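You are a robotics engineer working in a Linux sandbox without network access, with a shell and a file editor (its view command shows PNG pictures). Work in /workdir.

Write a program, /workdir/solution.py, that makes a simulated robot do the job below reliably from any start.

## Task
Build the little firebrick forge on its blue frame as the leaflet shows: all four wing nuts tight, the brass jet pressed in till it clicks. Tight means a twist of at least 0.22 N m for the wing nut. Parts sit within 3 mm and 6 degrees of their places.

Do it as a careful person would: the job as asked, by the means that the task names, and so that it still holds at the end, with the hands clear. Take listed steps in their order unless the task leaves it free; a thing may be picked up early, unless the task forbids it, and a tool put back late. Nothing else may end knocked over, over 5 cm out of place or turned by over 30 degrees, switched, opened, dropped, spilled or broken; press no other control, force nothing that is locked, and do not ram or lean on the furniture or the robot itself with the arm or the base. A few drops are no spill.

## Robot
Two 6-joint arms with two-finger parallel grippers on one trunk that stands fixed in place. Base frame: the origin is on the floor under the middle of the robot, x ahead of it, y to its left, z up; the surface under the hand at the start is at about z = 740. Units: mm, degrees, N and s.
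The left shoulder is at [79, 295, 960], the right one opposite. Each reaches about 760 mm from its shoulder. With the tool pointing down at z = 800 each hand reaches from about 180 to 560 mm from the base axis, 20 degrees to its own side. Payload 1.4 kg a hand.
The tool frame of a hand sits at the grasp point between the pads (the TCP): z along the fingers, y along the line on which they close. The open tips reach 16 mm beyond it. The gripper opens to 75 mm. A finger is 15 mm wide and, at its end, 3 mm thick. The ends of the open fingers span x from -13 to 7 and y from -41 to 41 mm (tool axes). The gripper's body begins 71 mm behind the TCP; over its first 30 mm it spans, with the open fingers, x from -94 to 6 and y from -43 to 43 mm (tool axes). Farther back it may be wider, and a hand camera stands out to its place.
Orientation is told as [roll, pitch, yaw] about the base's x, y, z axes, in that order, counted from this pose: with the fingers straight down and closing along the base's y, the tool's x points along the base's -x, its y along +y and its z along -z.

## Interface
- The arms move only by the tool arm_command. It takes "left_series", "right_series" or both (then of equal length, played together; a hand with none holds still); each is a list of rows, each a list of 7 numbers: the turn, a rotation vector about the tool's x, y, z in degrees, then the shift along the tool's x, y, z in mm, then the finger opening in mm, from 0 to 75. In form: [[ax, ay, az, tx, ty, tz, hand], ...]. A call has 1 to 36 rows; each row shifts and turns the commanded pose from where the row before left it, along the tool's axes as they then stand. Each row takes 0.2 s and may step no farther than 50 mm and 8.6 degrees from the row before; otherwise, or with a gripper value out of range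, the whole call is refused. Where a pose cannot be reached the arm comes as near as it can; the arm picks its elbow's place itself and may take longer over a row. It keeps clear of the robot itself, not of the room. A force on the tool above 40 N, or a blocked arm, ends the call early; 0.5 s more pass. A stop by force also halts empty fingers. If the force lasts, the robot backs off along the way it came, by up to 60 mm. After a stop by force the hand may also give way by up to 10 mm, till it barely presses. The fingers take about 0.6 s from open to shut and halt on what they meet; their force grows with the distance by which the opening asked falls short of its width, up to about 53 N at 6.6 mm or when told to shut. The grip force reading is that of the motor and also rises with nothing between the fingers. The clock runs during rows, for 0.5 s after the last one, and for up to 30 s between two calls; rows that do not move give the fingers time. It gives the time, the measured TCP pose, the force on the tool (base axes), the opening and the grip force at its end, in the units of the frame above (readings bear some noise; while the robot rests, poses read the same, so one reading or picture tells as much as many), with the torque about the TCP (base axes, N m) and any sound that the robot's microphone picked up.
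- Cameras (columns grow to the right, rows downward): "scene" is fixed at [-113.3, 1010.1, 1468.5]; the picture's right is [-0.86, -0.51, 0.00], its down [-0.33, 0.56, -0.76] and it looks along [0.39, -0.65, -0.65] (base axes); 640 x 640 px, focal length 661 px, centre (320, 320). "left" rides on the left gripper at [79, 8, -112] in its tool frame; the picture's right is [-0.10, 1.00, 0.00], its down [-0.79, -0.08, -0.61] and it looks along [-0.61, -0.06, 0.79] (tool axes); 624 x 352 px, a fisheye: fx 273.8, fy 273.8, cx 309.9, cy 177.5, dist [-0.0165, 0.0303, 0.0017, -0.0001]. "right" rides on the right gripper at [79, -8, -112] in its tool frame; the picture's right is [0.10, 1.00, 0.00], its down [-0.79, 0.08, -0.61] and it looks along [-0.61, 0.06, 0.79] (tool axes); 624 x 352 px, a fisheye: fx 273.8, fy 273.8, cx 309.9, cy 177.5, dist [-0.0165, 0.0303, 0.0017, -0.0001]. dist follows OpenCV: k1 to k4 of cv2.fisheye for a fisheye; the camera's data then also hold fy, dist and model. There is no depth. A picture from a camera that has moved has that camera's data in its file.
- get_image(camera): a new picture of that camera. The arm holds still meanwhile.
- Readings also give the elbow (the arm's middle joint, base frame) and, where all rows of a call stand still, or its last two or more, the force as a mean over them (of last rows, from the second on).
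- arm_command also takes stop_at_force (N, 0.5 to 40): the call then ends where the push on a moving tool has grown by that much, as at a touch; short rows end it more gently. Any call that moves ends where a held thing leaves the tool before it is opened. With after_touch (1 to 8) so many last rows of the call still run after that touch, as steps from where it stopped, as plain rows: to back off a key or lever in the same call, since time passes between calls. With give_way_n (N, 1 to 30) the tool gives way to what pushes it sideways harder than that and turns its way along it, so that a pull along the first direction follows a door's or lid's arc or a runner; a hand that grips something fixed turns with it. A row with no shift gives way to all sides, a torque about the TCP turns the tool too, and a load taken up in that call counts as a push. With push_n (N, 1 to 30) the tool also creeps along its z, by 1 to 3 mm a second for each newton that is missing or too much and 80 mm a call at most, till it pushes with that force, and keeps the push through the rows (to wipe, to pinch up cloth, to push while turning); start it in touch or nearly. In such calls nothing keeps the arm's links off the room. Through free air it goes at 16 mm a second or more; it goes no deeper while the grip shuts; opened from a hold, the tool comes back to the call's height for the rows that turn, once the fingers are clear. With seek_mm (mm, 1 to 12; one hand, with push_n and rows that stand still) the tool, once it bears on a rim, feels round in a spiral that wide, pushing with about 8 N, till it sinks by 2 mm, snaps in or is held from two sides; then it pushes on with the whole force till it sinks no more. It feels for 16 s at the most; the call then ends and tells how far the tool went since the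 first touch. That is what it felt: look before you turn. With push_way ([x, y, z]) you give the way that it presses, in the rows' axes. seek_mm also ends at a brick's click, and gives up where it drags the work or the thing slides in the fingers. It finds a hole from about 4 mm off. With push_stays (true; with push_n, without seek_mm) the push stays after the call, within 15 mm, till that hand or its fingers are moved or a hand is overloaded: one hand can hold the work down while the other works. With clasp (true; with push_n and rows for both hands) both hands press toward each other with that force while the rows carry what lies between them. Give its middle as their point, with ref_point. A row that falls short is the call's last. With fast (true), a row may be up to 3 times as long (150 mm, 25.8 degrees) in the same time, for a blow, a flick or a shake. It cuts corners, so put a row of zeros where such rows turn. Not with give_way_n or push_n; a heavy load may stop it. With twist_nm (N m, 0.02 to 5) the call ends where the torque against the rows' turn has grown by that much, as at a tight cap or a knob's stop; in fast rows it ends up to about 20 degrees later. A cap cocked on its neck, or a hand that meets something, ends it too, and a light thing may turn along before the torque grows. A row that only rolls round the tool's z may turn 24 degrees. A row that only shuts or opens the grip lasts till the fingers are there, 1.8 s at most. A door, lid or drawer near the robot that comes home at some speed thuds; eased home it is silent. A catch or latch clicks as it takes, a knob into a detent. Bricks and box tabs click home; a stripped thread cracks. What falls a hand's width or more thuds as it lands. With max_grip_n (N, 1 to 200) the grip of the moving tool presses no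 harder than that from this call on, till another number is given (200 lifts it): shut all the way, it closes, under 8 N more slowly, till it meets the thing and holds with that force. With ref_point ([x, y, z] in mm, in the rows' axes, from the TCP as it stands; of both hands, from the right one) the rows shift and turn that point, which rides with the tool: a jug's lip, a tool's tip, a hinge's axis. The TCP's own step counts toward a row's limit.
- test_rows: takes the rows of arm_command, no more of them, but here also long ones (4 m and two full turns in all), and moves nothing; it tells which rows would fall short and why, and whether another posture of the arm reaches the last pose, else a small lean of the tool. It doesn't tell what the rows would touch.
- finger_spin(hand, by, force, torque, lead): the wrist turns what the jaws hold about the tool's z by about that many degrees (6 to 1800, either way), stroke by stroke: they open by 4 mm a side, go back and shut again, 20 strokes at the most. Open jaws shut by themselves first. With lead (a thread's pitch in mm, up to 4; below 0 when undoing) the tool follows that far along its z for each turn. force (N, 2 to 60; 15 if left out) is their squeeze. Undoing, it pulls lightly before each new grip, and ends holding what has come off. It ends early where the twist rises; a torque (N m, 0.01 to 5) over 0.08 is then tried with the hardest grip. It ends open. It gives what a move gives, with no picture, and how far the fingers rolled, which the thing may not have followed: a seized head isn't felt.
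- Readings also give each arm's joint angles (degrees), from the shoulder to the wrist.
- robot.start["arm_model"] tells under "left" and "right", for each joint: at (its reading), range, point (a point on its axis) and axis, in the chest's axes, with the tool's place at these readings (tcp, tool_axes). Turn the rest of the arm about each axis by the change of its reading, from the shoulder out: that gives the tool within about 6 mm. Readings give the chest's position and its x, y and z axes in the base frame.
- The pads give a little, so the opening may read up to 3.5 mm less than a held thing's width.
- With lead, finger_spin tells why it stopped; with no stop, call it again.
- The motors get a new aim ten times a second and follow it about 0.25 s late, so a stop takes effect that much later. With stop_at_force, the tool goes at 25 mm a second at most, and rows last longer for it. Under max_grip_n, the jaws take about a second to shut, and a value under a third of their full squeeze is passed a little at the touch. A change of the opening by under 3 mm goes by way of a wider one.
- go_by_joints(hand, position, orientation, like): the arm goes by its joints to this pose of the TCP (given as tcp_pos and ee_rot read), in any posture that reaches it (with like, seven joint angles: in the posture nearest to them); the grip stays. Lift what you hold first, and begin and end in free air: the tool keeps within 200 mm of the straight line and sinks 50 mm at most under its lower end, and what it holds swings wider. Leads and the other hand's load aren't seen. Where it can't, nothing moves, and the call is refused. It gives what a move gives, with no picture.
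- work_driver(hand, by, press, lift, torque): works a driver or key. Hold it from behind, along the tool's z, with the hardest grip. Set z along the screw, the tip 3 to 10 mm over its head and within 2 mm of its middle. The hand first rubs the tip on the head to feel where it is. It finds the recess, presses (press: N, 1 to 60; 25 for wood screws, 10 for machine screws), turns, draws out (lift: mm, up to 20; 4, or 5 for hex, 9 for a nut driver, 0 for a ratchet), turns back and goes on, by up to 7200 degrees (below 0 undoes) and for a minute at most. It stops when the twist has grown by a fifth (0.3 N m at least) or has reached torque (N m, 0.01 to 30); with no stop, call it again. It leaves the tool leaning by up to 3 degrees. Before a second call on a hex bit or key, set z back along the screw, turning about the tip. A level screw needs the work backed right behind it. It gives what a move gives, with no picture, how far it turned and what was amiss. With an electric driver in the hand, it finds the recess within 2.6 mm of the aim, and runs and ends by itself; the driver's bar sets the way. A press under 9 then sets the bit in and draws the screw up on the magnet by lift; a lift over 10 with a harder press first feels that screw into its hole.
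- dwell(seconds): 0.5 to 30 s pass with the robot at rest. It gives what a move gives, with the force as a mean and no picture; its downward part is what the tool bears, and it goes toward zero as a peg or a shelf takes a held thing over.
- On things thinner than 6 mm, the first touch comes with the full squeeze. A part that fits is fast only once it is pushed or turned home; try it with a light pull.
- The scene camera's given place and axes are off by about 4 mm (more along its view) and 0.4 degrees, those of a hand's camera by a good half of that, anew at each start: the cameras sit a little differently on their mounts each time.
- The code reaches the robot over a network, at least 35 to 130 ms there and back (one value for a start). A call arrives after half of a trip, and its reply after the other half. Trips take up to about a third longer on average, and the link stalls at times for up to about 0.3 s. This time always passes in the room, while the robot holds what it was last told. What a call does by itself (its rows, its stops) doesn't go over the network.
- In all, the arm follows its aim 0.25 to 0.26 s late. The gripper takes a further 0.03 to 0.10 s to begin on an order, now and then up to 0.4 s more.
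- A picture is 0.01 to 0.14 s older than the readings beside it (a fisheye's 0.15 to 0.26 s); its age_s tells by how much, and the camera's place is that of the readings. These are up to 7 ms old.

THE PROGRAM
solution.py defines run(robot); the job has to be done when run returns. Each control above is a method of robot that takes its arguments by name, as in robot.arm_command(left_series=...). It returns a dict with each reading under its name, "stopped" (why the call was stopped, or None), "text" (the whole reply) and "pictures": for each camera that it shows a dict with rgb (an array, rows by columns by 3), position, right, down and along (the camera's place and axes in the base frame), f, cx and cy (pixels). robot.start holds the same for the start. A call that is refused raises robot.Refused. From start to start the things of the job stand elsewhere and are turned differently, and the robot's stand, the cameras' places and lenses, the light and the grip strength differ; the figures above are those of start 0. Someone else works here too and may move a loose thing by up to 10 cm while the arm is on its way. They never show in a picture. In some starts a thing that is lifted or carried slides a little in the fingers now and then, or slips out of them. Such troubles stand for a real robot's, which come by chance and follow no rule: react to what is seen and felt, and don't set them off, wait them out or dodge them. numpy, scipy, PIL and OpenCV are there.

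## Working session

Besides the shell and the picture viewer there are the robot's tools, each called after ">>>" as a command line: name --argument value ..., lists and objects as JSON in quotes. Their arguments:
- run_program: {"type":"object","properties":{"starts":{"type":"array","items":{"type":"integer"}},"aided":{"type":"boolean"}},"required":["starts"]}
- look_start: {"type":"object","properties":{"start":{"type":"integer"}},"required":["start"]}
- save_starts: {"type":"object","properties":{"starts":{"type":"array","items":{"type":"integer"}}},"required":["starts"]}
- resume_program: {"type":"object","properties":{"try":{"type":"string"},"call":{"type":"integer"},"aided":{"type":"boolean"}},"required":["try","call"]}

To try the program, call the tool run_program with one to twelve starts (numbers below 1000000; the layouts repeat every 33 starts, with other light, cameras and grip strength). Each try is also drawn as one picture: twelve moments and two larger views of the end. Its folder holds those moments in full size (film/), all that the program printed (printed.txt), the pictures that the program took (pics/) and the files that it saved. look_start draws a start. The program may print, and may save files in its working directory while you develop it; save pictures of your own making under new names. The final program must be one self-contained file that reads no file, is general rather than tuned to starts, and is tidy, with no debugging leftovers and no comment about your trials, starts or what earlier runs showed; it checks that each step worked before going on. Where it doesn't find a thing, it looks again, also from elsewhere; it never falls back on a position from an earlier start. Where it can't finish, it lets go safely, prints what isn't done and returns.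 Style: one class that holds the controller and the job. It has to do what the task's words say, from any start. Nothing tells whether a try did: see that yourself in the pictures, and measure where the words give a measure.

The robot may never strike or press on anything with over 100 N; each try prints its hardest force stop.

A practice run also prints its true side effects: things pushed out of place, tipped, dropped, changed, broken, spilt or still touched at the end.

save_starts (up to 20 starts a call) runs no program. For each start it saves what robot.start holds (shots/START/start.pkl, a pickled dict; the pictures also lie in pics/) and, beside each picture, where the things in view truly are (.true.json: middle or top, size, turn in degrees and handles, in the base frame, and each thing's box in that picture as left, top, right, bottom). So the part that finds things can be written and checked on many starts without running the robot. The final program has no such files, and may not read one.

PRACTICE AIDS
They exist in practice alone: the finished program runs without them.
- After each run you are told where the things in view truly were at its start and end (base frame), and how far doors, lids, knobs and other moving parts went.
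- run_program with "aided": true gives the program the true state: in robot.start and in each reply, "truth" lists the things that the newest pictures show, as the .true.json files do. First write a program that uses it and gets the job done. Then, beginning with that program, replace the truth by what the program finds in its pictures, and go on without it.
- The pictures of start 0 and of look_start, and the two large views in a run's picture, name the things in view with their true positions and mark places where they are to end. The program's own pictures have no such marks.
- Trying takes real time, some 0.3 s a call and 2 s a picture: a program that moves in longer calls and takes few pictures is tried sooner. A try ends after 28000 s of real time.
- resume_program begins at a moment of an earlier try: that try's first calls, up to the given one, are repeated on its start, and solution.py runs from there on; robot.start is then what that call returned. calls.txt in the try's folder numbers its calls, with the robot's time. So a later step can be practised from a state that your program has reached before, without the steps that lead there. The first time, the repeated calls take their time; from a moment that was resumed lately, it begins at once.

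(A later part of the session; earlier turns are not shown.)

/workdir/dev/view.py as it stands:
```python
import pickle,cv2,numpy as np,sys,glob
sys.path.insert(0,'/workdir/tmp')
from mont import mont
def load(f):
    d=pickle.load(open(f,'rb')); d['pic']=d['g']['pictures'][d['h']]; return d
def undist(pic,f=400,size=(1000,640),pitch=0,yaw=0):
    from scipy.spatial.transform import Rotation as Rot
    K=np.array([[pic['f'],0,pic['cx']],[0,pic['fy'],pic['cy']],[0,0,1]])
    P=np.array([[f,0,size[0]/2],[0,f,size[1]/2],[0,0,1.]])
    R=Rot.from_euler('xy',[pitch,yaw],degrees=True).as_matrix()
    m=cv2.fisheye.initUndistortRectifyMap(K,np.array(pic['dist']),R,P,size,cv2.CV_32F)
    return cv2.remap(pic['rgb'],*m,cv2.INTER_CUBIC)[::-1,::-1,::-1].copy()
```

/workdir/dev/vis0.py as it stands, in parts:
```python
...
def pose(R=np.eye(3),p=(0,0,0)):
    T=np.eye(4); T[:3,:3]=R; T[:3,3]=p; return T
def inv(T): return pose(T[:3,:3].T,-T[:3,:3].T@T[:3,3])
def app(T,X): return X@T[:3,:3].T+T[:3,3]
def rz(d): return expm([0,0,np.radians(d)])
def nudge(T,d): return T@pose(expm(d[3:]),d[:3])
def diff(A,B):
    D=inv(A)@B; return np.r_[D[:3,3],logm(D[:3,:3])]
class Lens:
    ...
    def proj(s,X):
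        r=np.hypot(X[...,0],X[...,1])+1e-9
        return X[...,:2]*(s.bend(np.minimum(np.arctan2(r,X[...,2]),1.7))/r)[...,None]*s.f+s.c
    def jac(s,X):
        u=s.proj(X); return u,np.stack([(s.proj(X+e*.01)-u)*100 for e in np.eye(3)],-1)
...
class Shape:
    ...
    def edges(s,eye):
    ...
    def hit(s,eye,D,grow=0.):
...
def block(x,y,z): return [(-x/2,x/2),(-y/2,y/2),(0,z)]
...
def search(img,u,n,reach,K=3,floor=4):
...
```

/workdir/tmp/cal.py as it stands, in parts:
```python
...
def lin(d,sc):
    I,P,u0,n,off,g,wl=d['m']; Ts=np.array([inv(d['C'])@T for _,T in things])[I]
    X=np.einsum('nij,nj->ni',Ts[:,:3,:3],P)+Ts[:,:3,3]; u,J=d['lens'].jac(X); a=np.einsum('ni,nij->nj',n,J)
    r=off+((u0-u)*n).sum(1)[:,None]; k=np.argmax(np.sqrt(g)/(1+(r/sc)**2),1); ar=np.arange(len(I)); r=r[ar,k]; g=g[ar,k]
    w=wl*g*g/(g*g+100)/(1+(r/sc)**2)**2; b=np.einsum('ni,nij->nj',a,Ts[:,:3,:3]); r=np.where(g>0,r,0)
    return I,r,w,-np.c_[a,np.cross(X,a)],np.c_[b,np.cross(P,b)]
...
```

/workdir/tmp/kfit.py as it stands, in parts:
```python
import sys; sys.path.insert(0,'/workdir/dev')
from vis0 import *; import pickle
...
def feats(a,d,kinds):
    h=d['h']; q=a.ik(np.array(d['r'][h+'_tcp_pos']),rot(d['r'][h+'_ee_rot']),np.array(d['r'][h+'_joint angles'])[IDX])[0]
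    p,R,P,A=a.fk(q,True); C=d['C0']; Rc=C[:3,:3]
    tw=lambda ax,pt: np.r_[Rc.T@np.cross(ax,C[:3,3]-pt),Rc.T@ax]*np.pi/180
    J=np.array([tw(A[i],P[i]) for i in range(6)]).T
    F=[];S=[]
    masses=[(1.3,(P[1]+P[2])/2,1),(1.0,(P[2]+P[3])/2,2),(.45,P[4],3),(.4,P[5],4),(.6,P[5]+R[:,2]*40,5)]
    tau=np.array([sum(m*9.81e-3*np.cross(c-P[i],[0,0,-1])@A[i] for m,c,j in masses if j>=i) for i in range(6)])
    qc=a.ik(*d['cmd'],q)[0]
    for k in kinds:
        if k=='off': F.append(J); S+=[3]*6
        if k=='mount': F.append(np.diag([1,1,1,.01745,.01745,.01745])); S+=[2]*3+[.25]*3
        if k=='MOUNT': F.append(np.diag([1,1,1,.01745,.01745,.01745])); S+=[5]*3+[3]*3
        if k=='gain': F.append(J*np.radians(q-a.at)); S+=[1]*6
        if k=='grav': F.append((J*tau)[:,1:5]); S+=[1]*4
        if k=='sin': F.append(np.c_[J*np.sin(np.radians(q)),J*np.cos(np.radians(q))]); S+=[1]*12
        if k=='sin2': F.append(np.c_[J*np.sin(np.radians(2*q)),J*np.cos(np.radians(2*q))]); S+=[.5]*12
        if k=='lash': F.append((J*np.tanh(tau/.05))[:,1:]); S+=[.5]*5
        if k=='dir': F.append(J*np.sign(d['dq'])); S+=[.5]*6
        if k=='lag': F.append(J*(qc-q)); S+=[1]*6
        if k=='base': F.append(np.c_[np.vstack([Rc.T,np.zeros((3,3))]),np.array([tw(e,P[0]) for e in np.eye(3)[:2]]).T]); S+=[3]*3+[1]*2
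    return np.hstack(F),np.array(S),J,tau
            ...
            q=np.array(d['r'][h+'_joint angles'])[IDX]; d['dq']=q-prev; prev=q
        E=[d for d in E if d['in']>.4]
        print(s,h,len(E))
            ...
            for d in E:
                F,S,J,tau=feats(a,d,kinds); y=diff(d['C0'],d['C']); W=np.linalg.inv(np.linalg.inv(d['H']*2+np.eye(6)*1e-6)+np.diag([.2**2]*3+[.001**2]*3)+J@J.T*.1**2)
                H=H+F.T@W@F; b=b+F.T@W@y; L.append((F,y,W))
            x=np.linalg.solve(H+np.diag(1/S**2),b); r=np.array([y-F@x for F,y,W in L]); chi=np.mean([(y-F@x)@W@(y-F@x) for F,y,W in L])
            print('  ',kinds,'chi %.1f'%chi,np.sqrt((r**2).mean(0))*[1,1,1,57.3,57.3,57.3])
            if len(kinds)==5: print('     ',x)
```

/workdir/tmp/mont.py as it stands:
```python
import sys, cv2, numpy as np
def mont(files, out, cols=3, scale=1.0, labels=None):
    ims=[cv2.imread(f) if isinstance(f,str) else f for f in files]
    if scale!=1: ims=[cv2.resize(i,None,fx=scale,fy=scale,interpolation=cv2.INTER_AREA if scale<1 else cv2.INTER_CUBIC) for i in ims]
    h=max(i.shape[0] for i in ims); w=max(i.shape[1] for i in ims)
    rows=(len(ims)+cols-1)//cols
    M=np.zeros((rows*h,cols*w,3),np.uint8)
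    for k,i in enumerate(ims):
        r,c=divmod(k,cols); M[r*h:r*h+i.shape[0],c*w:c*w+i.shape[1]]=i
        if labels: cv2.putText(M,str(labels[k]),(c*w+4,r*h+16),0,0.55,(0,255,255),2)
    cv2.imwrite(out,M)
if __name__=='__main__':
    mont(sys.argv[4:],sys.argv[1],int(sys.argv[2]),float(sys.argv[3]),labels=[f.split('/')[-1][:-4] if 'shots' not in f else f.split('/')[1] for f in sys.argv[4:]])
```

```bash
cd /workdir; python3 - <<'E'
import re
s=open('tmp/kfit.py').read()
s=re.sub(r"for kinds in \(.*\):\n","for kinds in [['off','mount','base']+k for k in ([],['grav'],['grav','MOUNT'],['grav','gain'],['grav','lash'],['grav','dir'],['grav','lag'],['grav','sin'],['grav','sin2'],['grav','link'],['grav','dir','lash'])]:\n",s)
s=s.replace("if len(kinds)==5","if len(kinds)==6").replace("        if k=='base'","        if k=='link': F.append(np.array([np.r_[Rc.T@(P[i+1]-P[i])/np.linalg.norm(P[i+1]-P[i]),0,0,0] for i in range(4)]).T); S+=[2]*4\n        if k=='base'")
s=s.replace("np.diag([.2**2]*3+[.001**2]*3)+J@J.T*.1**2","np.diag([.1**2]*3+[.0005**2]*3)+J@J.T*.04**2").replace("d['in']>.4","d['in']>.45").replace("print('  ',kinds,","print('  ',kinds[3:],")
open('tmp/kfit.py','w').write(s)
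E
python3 tmp/kfit.py 25 11
```

```text
25 left 30
   [] chi 16.2 [0.64 0.49 0.57 0.14 0.14 0.14]
   ['grav'] chi 12.3 [0.62 0.44 0.46 0.08 0.13 0.13]
   ['grav', 'MOUNT'] chi 12.3 [0.62 0.44 0.47 0.08 0.13 0.13]
   ['grav', 'gain'] chi 10.6 [0.63 0.46 0.46 0.09 0.12 0.11]
   ['grav', 'lash'] chi 12.1 [0.63 0.44 0.46 0.08 0.13 0.13]
   ['grav', 'dir'] chi 8.0 [0.53 0.49 0.51 0.08 0.09 0.09]
   ['grav', 'lag'] chi 5.8 [0.55 0.47 0.34 0.08 0.09 0.07]
   ['grav', 'sin'] chi 10.4 [0.61 0.45 0.45 0.09 0.12 0.12]
   ['grav', 'sin2'] chi 10.8 [0.62 0.45 0.44 0.09 0.12 0.12]
   ['grav', 'link'] chi 12.1 [0.63 0.44 0.45 0.08 0.13 0.13]
   ['grav', 'dir', 'lash'] chi 7.6 [0.54 0.5  0.5  0.07 0.09 0.09]
      [ 0.51 -0.03 -0.2  -0.5   1.25 -5.1   0.93  0.9  -2.41  0.07  0.12  0.1  -1.97 -2.64 -1.81 -0.08 -0.58  0.04  0.04  0.19  0.15 -0.11 -0.04 -0.03 -0.01 -0.01 -0.04 -0.   -0.01  0.12  0.1  -0.  ]
25 right 38
   [] chi 22.0 [1.29 1.78 1.09 0.38 0.18 0.16]
   ['grav'] chi 13.1 [1.08 1.68 1.   0.26 0.15 0.13]
   ['grav', 'MOUNT'] chi 13.1 [1.08 1.68 1.   0.26 0.15 0.13]
   ['grav', 'gain'] chi 11.9 [1.01 1.62 0.96 0.26 0.15 0.13]
   ['grav', 'lash'] chi 12.5 [1.07 1.68 0.94 0.25 0.15 0.13]
   ['grav', 'dir'] chi 11.2 [1.07 1.69 0.99 0.26 0.16 0.11]
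   ['grav', 'lag'] chi 8.9 [0.97 1.69 0.98 0.25 0.15 0.09]
   ['grav', 'sin'] chi 11.7 [1.   1.61 0.96 0.26 0.14 0.13]
   ['grav', 'sin2'] chi 11.5 [1.   1.6  0.95 0.26 0.14 0.12]
   ['grav', 'link'] chi 11.6 [1.01 1.6  0.96 0.26 0.15 0.13]
   ['grav', 'dir', 'lash'] chi 10.7 [1.07 1.7  0.93 0.25 0.15 0.1 ]
      [ 0.08  0.46  0.35  0.64  0.67 -0.82 -0.07  0.08  0.36 -0.41 -0.15 -0.13  3.83  1.13  0.19  0.07 -1.13  0.04 -0.03  0.39  0.46 -0.07 -0.01 -0.   -0.02 -0.03 -0.03  0.01  0.01  0.13  0.07  0.  ]
11 left 19
   [] chi 14.0 [1.36 1.18 0.92 0.17 0.14 0.17]
   ['grav'] chi 10.2 [1.26 1.17 0.83 0.13 0.13 0.18]
   ['grav', 'MOUNT'] chi 10.2 [1.26 1.17 0.83 0.13 0.13 0.18]
   ['grav', 'gain'] chi 8.5 [1.31 1.17 0.82 0.12 0.16 0.12]
   ['grav', 'lash'] chi 10.2 [1.25 1.17 0.83 0.13 0.13 0.18]
   ['grav', 'dir'] chi 5.9 [1.33 1.24 0.76 0.12 0.13 0.11]
   ['grav', 'lag'] chi 5.4 [1.31 1.15 0.78 0.11 0.12 0.13]
   ['grav', 'sin'] chi 7.8 [1.27 1.16 0.81 0.12 0.15 0.13]
   ['grav', 'sin2'] chi 7.7 [1.26 1.16 0.81 0.11 0.15 0.13]
   ['grav', 'link'] chi 9.9 [1.23 1.11 0.84 0.13 0.13 0.18]
   ['grav', 'dir', 'lash'] chi 5.9 [1.34 1.24 0.76 0.12 0.13 0.12]
      [-0.28  0.06  0.81 -0.8  -0.97  2.15  1.5   2.22  0.35 -0.02  0.3   0.16  0.92  3.62 -1.69 -0.02 -0.98  0.04 -0.04  0.21  0.66 -0.12  0.    0.   -0.02 -0.05 -0.07  0.    0.02  0.01  0.03 -0.  ]
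11 right 20
   [] chi 12.2 [1.05 1.61 0.92 0.21 0.18 0.14]
   ['grav'] chi 8.9 [0.85 1.57 0.89 0.14 0.14 0.13]
   ['grav', 'MOUNT'] chi 8.8 [0.87 1.57 0.87 0.15 0.14 0.13]
   ['grav', 'gain'] chi 7.9 [0.76 1.48 0.86 0.14 0.13 0.11]
   ['grav', 'lash'] chi 8.7 [0.85 1.58 0.89 0.15 0.13 0.12]
   ['grav', 'dir'] chi 4.9 [0.78 1.54 0.86 0.13 0.11 0.08]
   ['grav', 'lag'] chi 4.7 [0.76 1.53 0.87 0.14 0.08 0.09]
   ['grav', 'sin'] chi 7.5 [0.72 1.52 0.86 0.14 0.12 0.11]
   ['grav', 'sin2'] chi 7.6 [0.72 1.53 0.86 0.14 0.12 0.11]
   ['grav', 'link'] chi 8.4 [0.81 1.56 0.83 0.15 0.13 0.13]
   ['grav', 'dir', 'lash'] chi 4.8 [0.78 1.55 0.86 0.13 0.1  0.07]
      [ 0.4   0.4  -0.54 -0.32  1.06 -2.5  -0.9   2.3  -4.71  0.09  0.14  0.12 -0.67  3.63  1.65  0.12 -0.96  0.04  0.14  0.36  0.36 -0.12 -0.01  0.02  0.01 -0.   -0.04  0.01 -0.01  0.17  0.12  0.  ]
```

```bash
cd /workdir; cat > tmp/kfit2.py <<'E'
import sys; sys.path.insert(0,'/workdir/dev')
src=open('tmp/kfit.py').read().split('for s in sys.argv')[0]; exec(src)
for s in sys.argv[1:]:
    D,things,st,masks=pickle.load(open(f'tmp/cal_{s}.pkl','rb'))
    for h in ('left','right'):
        a=Arm(st,h); E=[d for d in D if d['h']==h]; H=0;b=0;L=[]
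        for d in E:
            F,S,J,tau=feats(a,d,['off','mount','base','grav','lag']); y=diff(d['C0'],d['C']); Q=np.diag([.1**2]*3+[.0005**2]*3)+J@J.T*.04**2
            W=np.linalg.inv(np.linalg.inv(d['H']*2+np.eye(6)*1e-6)+Q)*(d['in']>.45)
            H=H+F.T@W@F; b=b+F.T@W@y; L.append((F,y,W,Q))
        x=np.linalg.solve(H+np.diag(1/S**2),b); sd=np.sqrt(np.diag(np.linalg.inv(H+np.diag(1/S**2))))
        print(s,h,x[:6],x[6:12],x[12:17],x[17:21],x[21:]); 
        for d,(F,y,W,Q) in zip(E,L): d['C']=nudge(d['C0'],F@x+Q@W@(y-F@x))
    print('sd',sd)
    pickle.dump((D,things,st,masks),open(f'tmp/cal2_{s}.pkl','wb'))
E
python3 tmp/kfit2.py 25 11
cat > dev/shapefit.py <<'E'
import sys; sys.path.insert(0,'/workdir/dev')
from view import *; from vis0 import *
np.set_printoptions(precision=2,suppress=True,linewidth=200)
def fitshape(D,things,masks,make,par,sd=None,reaches=(4,3,2,2,1.5,1.5),maxd=330,free=.3,colour=None):
    names=list(par); x=np.array([par[k] for k in names],float); x0=x.copy(); S=np.array([(sd or {}).get(k,3) for k in names])
    mk=lambda x: make(**dict(zip(names,x)))
    sh,T=mk(x); D=[dict(d) for d in D if np.linalg.norm(d['C'][:3,3]-T[:3,3])<maxd]
    for d in D: d['lens']=Lens(d['pic']); d['img']=cv2.GaussianBlur(d['pic']['rgb'].astype(np.float32),(0,0),.5); d['o']=np.zeros(3)
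    for reach in reaches:
        H=np.diag(1/S**2); b=-(x-x0)/S**2; sh,T=mk(x); pert=[mk(x+e*1e-4) for e in np.eye(len(x))]; back=[]
        for d in D:
            C=d['C'].copy(); C[:3,3]-=d['o']; eye=C[:3,3]; lens=d['lens']
            P,Tn=sh.edges(app(inv(T),eye)); W=app(T,P); X=app(inv(C),W); u=lens.proj(X)
            ok=(u[:,0]>3)&(u[:,0]<620)&(u[:,1]>3)&(u[:,1]<348); ui=np.clip(u.round().astype(int),0,[623,351]); ok&=masks[d['h']][ui[:,1],ui[:,0]]
            for s2,T2 in things+[(sh,T)]:
                e=app(inv(T2),eye); ok&=s2.hit(e,app(inv(T2),W)-e,-.1)>1
            d['u']=u[ok]
            if ok.sum()<10: continue
            try: dW=np.stack([(app(T2,s2.edges(app(inv(T2),eye))[0])-W)*1e4 for s2,T2 in pert],-1)[ok]
            except ValueError: continue
            X=X[ok]; u,J=lens.jac(X); t=np.einsum('nij,nj->ni',J,Tn[ok]@T[:3,:3].T@C[:3,:3]); L=np.linalg.norm(t,axis=1); t/=L[:,None]; n=np.c_[-t[:,1],t[:,0]]
            off,g=search(d['img'],u,n,reach); sc=reach/2.5; k=np.argmax(np.sqrt(g)/(1+(off/sc)**2),1); ar=np.arange(len(u)); g=g[ar,k]; r=np.where(g>0,off[ar,k],0)
            w=np.minimum(L*sh.step/3,1)*g*g/(g*g+100)/(1+(r/sc)**2)**2*4; a=np.einsum('ni,nij->nj',n,J)@C[:3,:3].T; A=np.einsum('ni,nij->nj',a,dW)
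            Hoo=a.T@(a*w[:,None])+np.eye(3)/free**2; Hox=a.T@(A*w[:,None]); bo=a.T@(w*r)-d['o']/free**2
            H+=A.T@(A*w[:,None])-Hox.T@np.linalg.solve(Hoo,Hox); b+=A.T@(w*r)-Hox.T@np.linalg.solve(Hoo,bo); back.append((d,Hoo,Hox,bo))
        dx=np.linalg.solve(H,b); x+=dx
        for d,Hoo,Hox,bo in back: d['o']=d['o']+np.linalg.solve(Hoo,bo-Hox@dx)
    print(' '.join(f'{k}={v:.2f}({s:.2f})' for k,v,s in zip(names,x,np.sqrt(np.diag(np.linalg.inv(H))))))
    D=[d for d in D if len(d['u'])>10]; D.sort(key=lambda d:np.linalg.norm(d['C'][:3,3]-T[:3,3])/len(d['u'])**.3)
    return D
def crops(D,n,size=310):
    o=[]
    for d in D[:n]:
        c=(d['u'].min(0)+d['u'].max(0))/2; w=np.ptp(d['u'],axis=0).max()/2+6; s=size/(2*w)
        M=np.array([[-s,0,size/2+s*c[0]],[0,-s,size/2+s*c[1]]]); im=cv2.warpAffine(d['pic']['rgb'][:,:,::-1].copy(),M,(size,size),flags=cv2.INTER_CUBIC); im=(255*(im/255)**.75).astype(np.uint8)
        for p in (d['u']@M[:,:2].T+M[:,2]).round().astype(int): im[p[1]:p[1]+2,p[0]:p[0]+2]=(0,255,0)
        o.append(im)
    return o
def lathe(*prof,x=0,y=0): return [(x,y,*a,*b) for a,b in zip(prof,prof[1:]) if b[1]>a[1]]
E
cat > tmp/g1.py <<'E'
import sys; sys.path.insert(0,'/workdir/dev')
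from shapefit import *
D,things,st,masks=pickle.load(open('tmp/cal2_25.pkl','rb'))
def frame(x,y,yaw,px,py0,py1,z0,z1,ri,ro,rh,ry0,ry1,li,lo,lh,lx,sx,sy,sr,top):
    B=[[(-px,px),(py0,py1),(z0,z1)],[(ri,ro),(ry0,ry1),(z1,rh)],[(-ro,-ri),(ry0,ry1),(z1,rh)],[(-lx,lx),(li,lo),(z1,lh)]]
    return Shape(B,[(a*sx,b*sy,sr,z1,sr,top) for a in (-1,1) for b in (-1,1)]),pose(rz(yaw),[x,y,740])
E=fitshape(D,things,masks,frame,dict(x=485,y=70,yaw=-90,px=95.1,py0=-90.1,py1=90.1,z0=10,z1=15.1,ri=76.2,ro=79.1,rh=22,ry0=-83.1,ry1=85,li=83.5,lo=86.6,lh=31,lx=76,sx=84,sy=55,sr=4,top=164),maxd=400,reaches=(5,4,3,2,2,1.5,1.5,1.5))
mont(crops(E,6,620),'tmp/m.png',3)
E
python3 tmp/g1.py
```

```text
25 left [ 0.44 -0.05 -0.22 -0.43  1.16 -5.18] [ 0.97  0.55 -2.55  0.1   0.13  0.11] [-1.81 -2.87 -1.62 -0.03 -0.57] [0.04 0.04 0.25 1.05] [-0.46 -0.07 -0.06 -0.06 -0.22 -0.24]
25 right [ 0.06  0.38  0.47  0.64  0.59 -0.81] [-0.19  0.1   0.37 -0.37 -0.17 -0.16] [ 4.1   1.17  0.08  0.06 -1.17] [ 0.05 -0.04  0.54  0.81] [-0.62 -0.03  0.   -0.06 -0.21 -0.07]
sd [0.02 0.07 0.13 0.05 0.04 0.24 0.53 0.21 0.24 0.02 0.15 0.19 0.17 0.16 0.34 0.03 0.03 0.   0.02 0.04 0.2  0.05 0.02 0.02 0.03 0.04 0.04]
11 left [-0.22  0.04  1.09 -0.92 -0.95  2.15] [1.54 2.44 0.37 0.05 0.29 0.15] [ 0.82  3.52 -1.56 -0.05 -0.99] [ 0.04 -0.07  0.28  0.94] [-0.58  0.01  0.01 -0.05 -0.3  -0.18]
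11 right [ 0.44  0.33 -0.22 -0.25  1.1  -2.5 ] [-0.92  2.32 -5.14  0.14  0.15  0.13] [-0.23  3.87  1.68  0.14 -0.96] [0.04 0.1  0.37 0.97] [-0.6   0.    0.01  0.01 -0.17 -0.25]
sd [0.05 0.12 0.56 0.21 0.05 0.24 0.55 0.42 0.5  0.03 0.15 0.19 0.28 0.25 0.84 0.04 0.04 0.01 0.09 0.1  0.22 0.07 0.06 0.05 0.05 0.04 0.06]
x=485.22(0.09) y=69.74(0.08) yaw=-90.00(0.01) px=94.86(0.05) py0=-90.11(0.06) py1=91.33(0.16) z0=9.85(0.16) z1=16.65(0.11) ri=76.22(0.05) ro=78.73(0.05) rh=21.42(0.11) ry0=-84.92(0.19) ry1=83.95(0.39) li=85.59(0.07) lo=85.70(0.10) lh=35.22(0.15) lx=77.84(0.13) sx=82.20(0.04) sy=55.09(0.03) sr=3.70(0.01) top=162.92(0.11)
```

View /workdir/tmp/m.png

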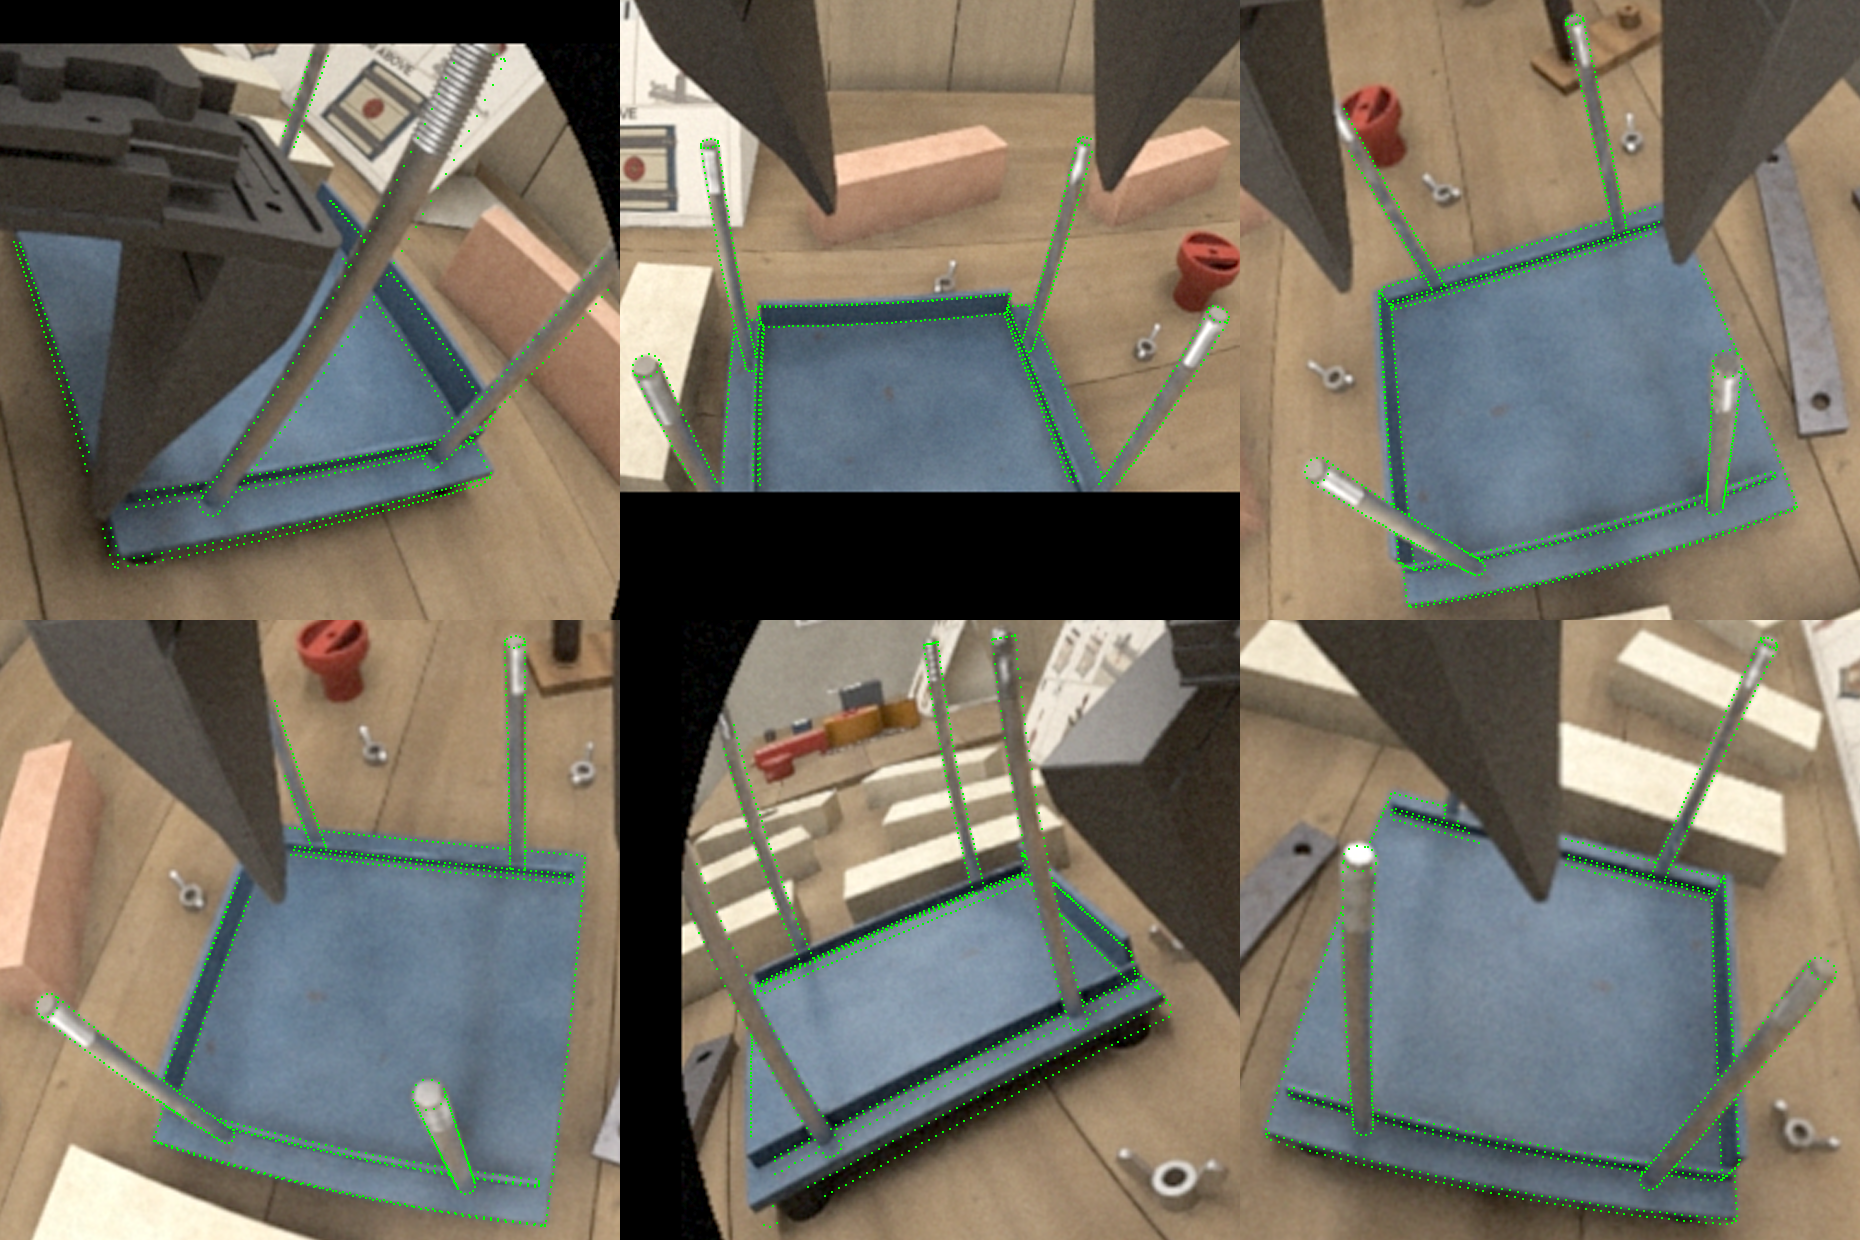

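```bash
cd /workdir; sed -i 's/z0=10,z1=15.1,ri=76.2,ro=79.1,rh=22,ry0=-83.1,ry1=85,li=83.5,lo=86.6,lh=31,lx=76,sx=84,/z0=13,z1=17.1,ri=76.2,ro=78.8,rh=25.2,ry0=-83.1,ry1=85,li=84,lo=87.1,lh=37,lx=77,sx=82.2,/; s/reaches=(5,4,3,2,2,1.5,1.5,1.5)/reaches=(3,3,2,2,1.5,1.5,1.5,1.5,1.5,1.5),free=.6/; s/mont(crops(E,6,620).*/ims=crops(E,6)/' tmp/g1.py
cat >> tmp/g1.py <<'E'
def nozzle(x,y,r0,rf,z0,z1,r1,top,ri): return Shape([],lathe((r0,0),(r0,z0),(rf,z0),(rf,z1),(r1,z1),(r1,top)),[(0,0,ri,top)],step=1.5),pose(p=[x,y,740])
ims+=crops(fitshape(D,things,masks,nozzle,dict(x=472,y=-351,r0=14.5,rf=19.5,z0=24,z1=28,r1=13.5,top=46.1,ri=11),maxd=260,reaches=(3,3,2,2,1.5,1.5,1.5)),6)
def bell(x,y,r0,z0,z1,r1,top,ri): return Shape([],lathe((r0,0),(r0,z0),(r1,z1),(r1,top)),[(0,0,ri,top)],step=1.5),pose(p=[x,y,740])
ims+=crops(fitshape(D,things,masks,bell,dict(x=573,y=-165,r0=14,z0=20,z1=37,r1=23,top=50,ri=20.5),maxd=280,reaches=(3,3,2,2,1.5,1.5,1.5)),4)
def pipe(x,y,r,top,ri): return Shape([],lathe((r,25),(r,top)),[(0,0,ri,top)],step=1.5),pose(p=[x,y,740])
ims+=crops(fitshape(D,things,masks,pipe,dict(x=416,y=-198,r=10.6,top=99,ri=8),maxd=280,reaches=(3,3,2,2,1.5,1.5,1.5)),2)
def tri(obs):
    A=0;b=0
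    for d,u in obs:
        r=d['C'][:3,:3]@Lens(d['pic']).ray([623-u[0],351-u[1]]); M=np.eye(3)-np.outer(r,r); A=A+M; b=b+M@d['C'][:3,3]
    return np.linalg.solve(A,b)
N=[d for d in D if d['tag']=='nutjet']
pn=tri([(N[0],(276,235)),(N[1],(266,255)),(N[4],(279,204))]); pj=tri([(N[0],(342,249)),(N[1],(342,245)),(N[4],(340,234))]); print(pn,pj)
def jet(x,y,r0,z0,r1,z1,r2,top): return Shape([],lathe((r0,0),(r0,z0),(r1,z0),(r1,z1),(r2,z1),(r2,top)),step=1.1),pose(p=[x,y,740])
ims+=crops(fitshape(D,things,masks,jet,dict(x=pj[0],y=pj[1],r0=3,z0=14,r1=7,z1=30,r2=4,top=pj[2]-740),maxd=300,reaches=(3,3,2,2,1.5,1.5,1.5)),6)
def nut(x,y,r,top,ri): return Shape([],lathe((r,0),(r,top)),[(0,0,ri,top)],step=1.1),pose(p=[x,y,740])
ims+=crops(fitshape(D,things,masks,nut,dict(x=pn[0],y=pn[1],r=7.3,top=8,ri=4),maxd=280,reaches=(3,3,2,2,1.5,1.5,1.5)),3)
def bar(x,y,yaw,l,w,h,hx,r): return Shape([block(l,w,h)],[],[(hx,0,r,h),(-hx,0,r,h)],step=1.7),pose(rz(yaw),[x,y,740])
ims+=crops(fitshape(D,things[:7],masks,bar,dict(x=342,y=39,yaw=-105,l=194,w=25,h=10,hx=82.2,r=5),maxd=300,reaches=(3,3,2,2,1.5,1.5,1.5)),3)
mont(ims,'tmp/m.png',6)
for i in (0,1,6,10):
    T0=things[i][1]; b=things[i][0].boxes[0]
    fitshape(D,[],masks,lambda x,y,yaw,l,w,h:(Shape([block(l,w,h)],step=2.9),T0@pose(rz(yaw),[x,y,0])),dict(x=0,y=0,yaw=0,l=2*b[0,1],w=2*b[1,1],h=b[2,1]),maxd=420,reaches=(2,2,1.5,1.5))
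E
python3 tmp/g1.py
```

```text
x=484.86(0.17) y=69.76(0.15) yaw=-90.02(0.01) px=95.04(0.07) py0=-90.01(0.08) py1=89.84(0.13) z0=15.70(0.21) z1=20.20(0.20) ri=77.76(0.07) ro=78.81(0.06) rh=26.83(0.20) ry0=-84.88(0.16) ry1=85.35(0.38) li=84.40(0.09) lo=84.40(0.09) lh=39.18(0.20) lx=77.06(0.14) sx=81.84(0.06) sy=55.10(0.04) sr=3.71(0.01) top=164.07(0.16)
x=471.41(0.21) y=-351.15(0.14) r0=14.90(0.13) rf=19.80(0.06) z0=24.92(0.28) z1=28.44(0.22) r1=13.83(0.04) top=46.48(0.19) ri=11.10(0.05)
x=572.89(0.20) y=-165.31(0.15) r0=14.94(0.08) z0=20.54(0.23) z1=34.44(0.24) r1=21.85(0.04) top=50.41(0.10) ri=21.85(0.04)
x=415.86(0.11) y=-198.96(0.10) r=10.39(0.02) top=99.62(0.11) ri=7.44(0.04)
[ 272.57 -106.97  748.5 ] [ 283.77 -154.3   784.9 ]
x=284.48(0.16) y=-154.06(0.15) r0=2.88(0.24) z0=13.49(0.41) r1=7.25(0.05) z1=29.00(0.32) r2=3.63(0.05) top=43.85(0.31)
x=272.38(0.16) y=-106.89(0.19) r=7.06(0.04) top=9.04(0.27) ri=3.93(0.06)
x=342.36(0.12) y=39.12(0.12) yaw=-104.68(0.02) l=194.52(0.17) w=24.61(0.05) h=9.32(0.06) hx=81.95(0.10) r=4.85(0.05)
x=0.15(0.08) y=-0.01(0.07) yaw=-0.00(0.03) l=150.12(0.11) w=54.87(0.05) h=31.70(0.12)
x=0.26(0.15) y=0.17(0.10) yaw=0.01(0.04) l=150.14(0.16) w=54.93(0.08) h=31.55(0.13)
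x=1.05(0.31) y=0.26(0.19) yaw=-0.03(0.10) l=39.21(0.22) w=164.83(0.24) h=56.53(0.09)
x=0.01(0.10) y=0.17(0.10) yaw=-0.02(0.07) l=69.83(0.10) w=37.84(0.07) h=55.60(0.12)
```

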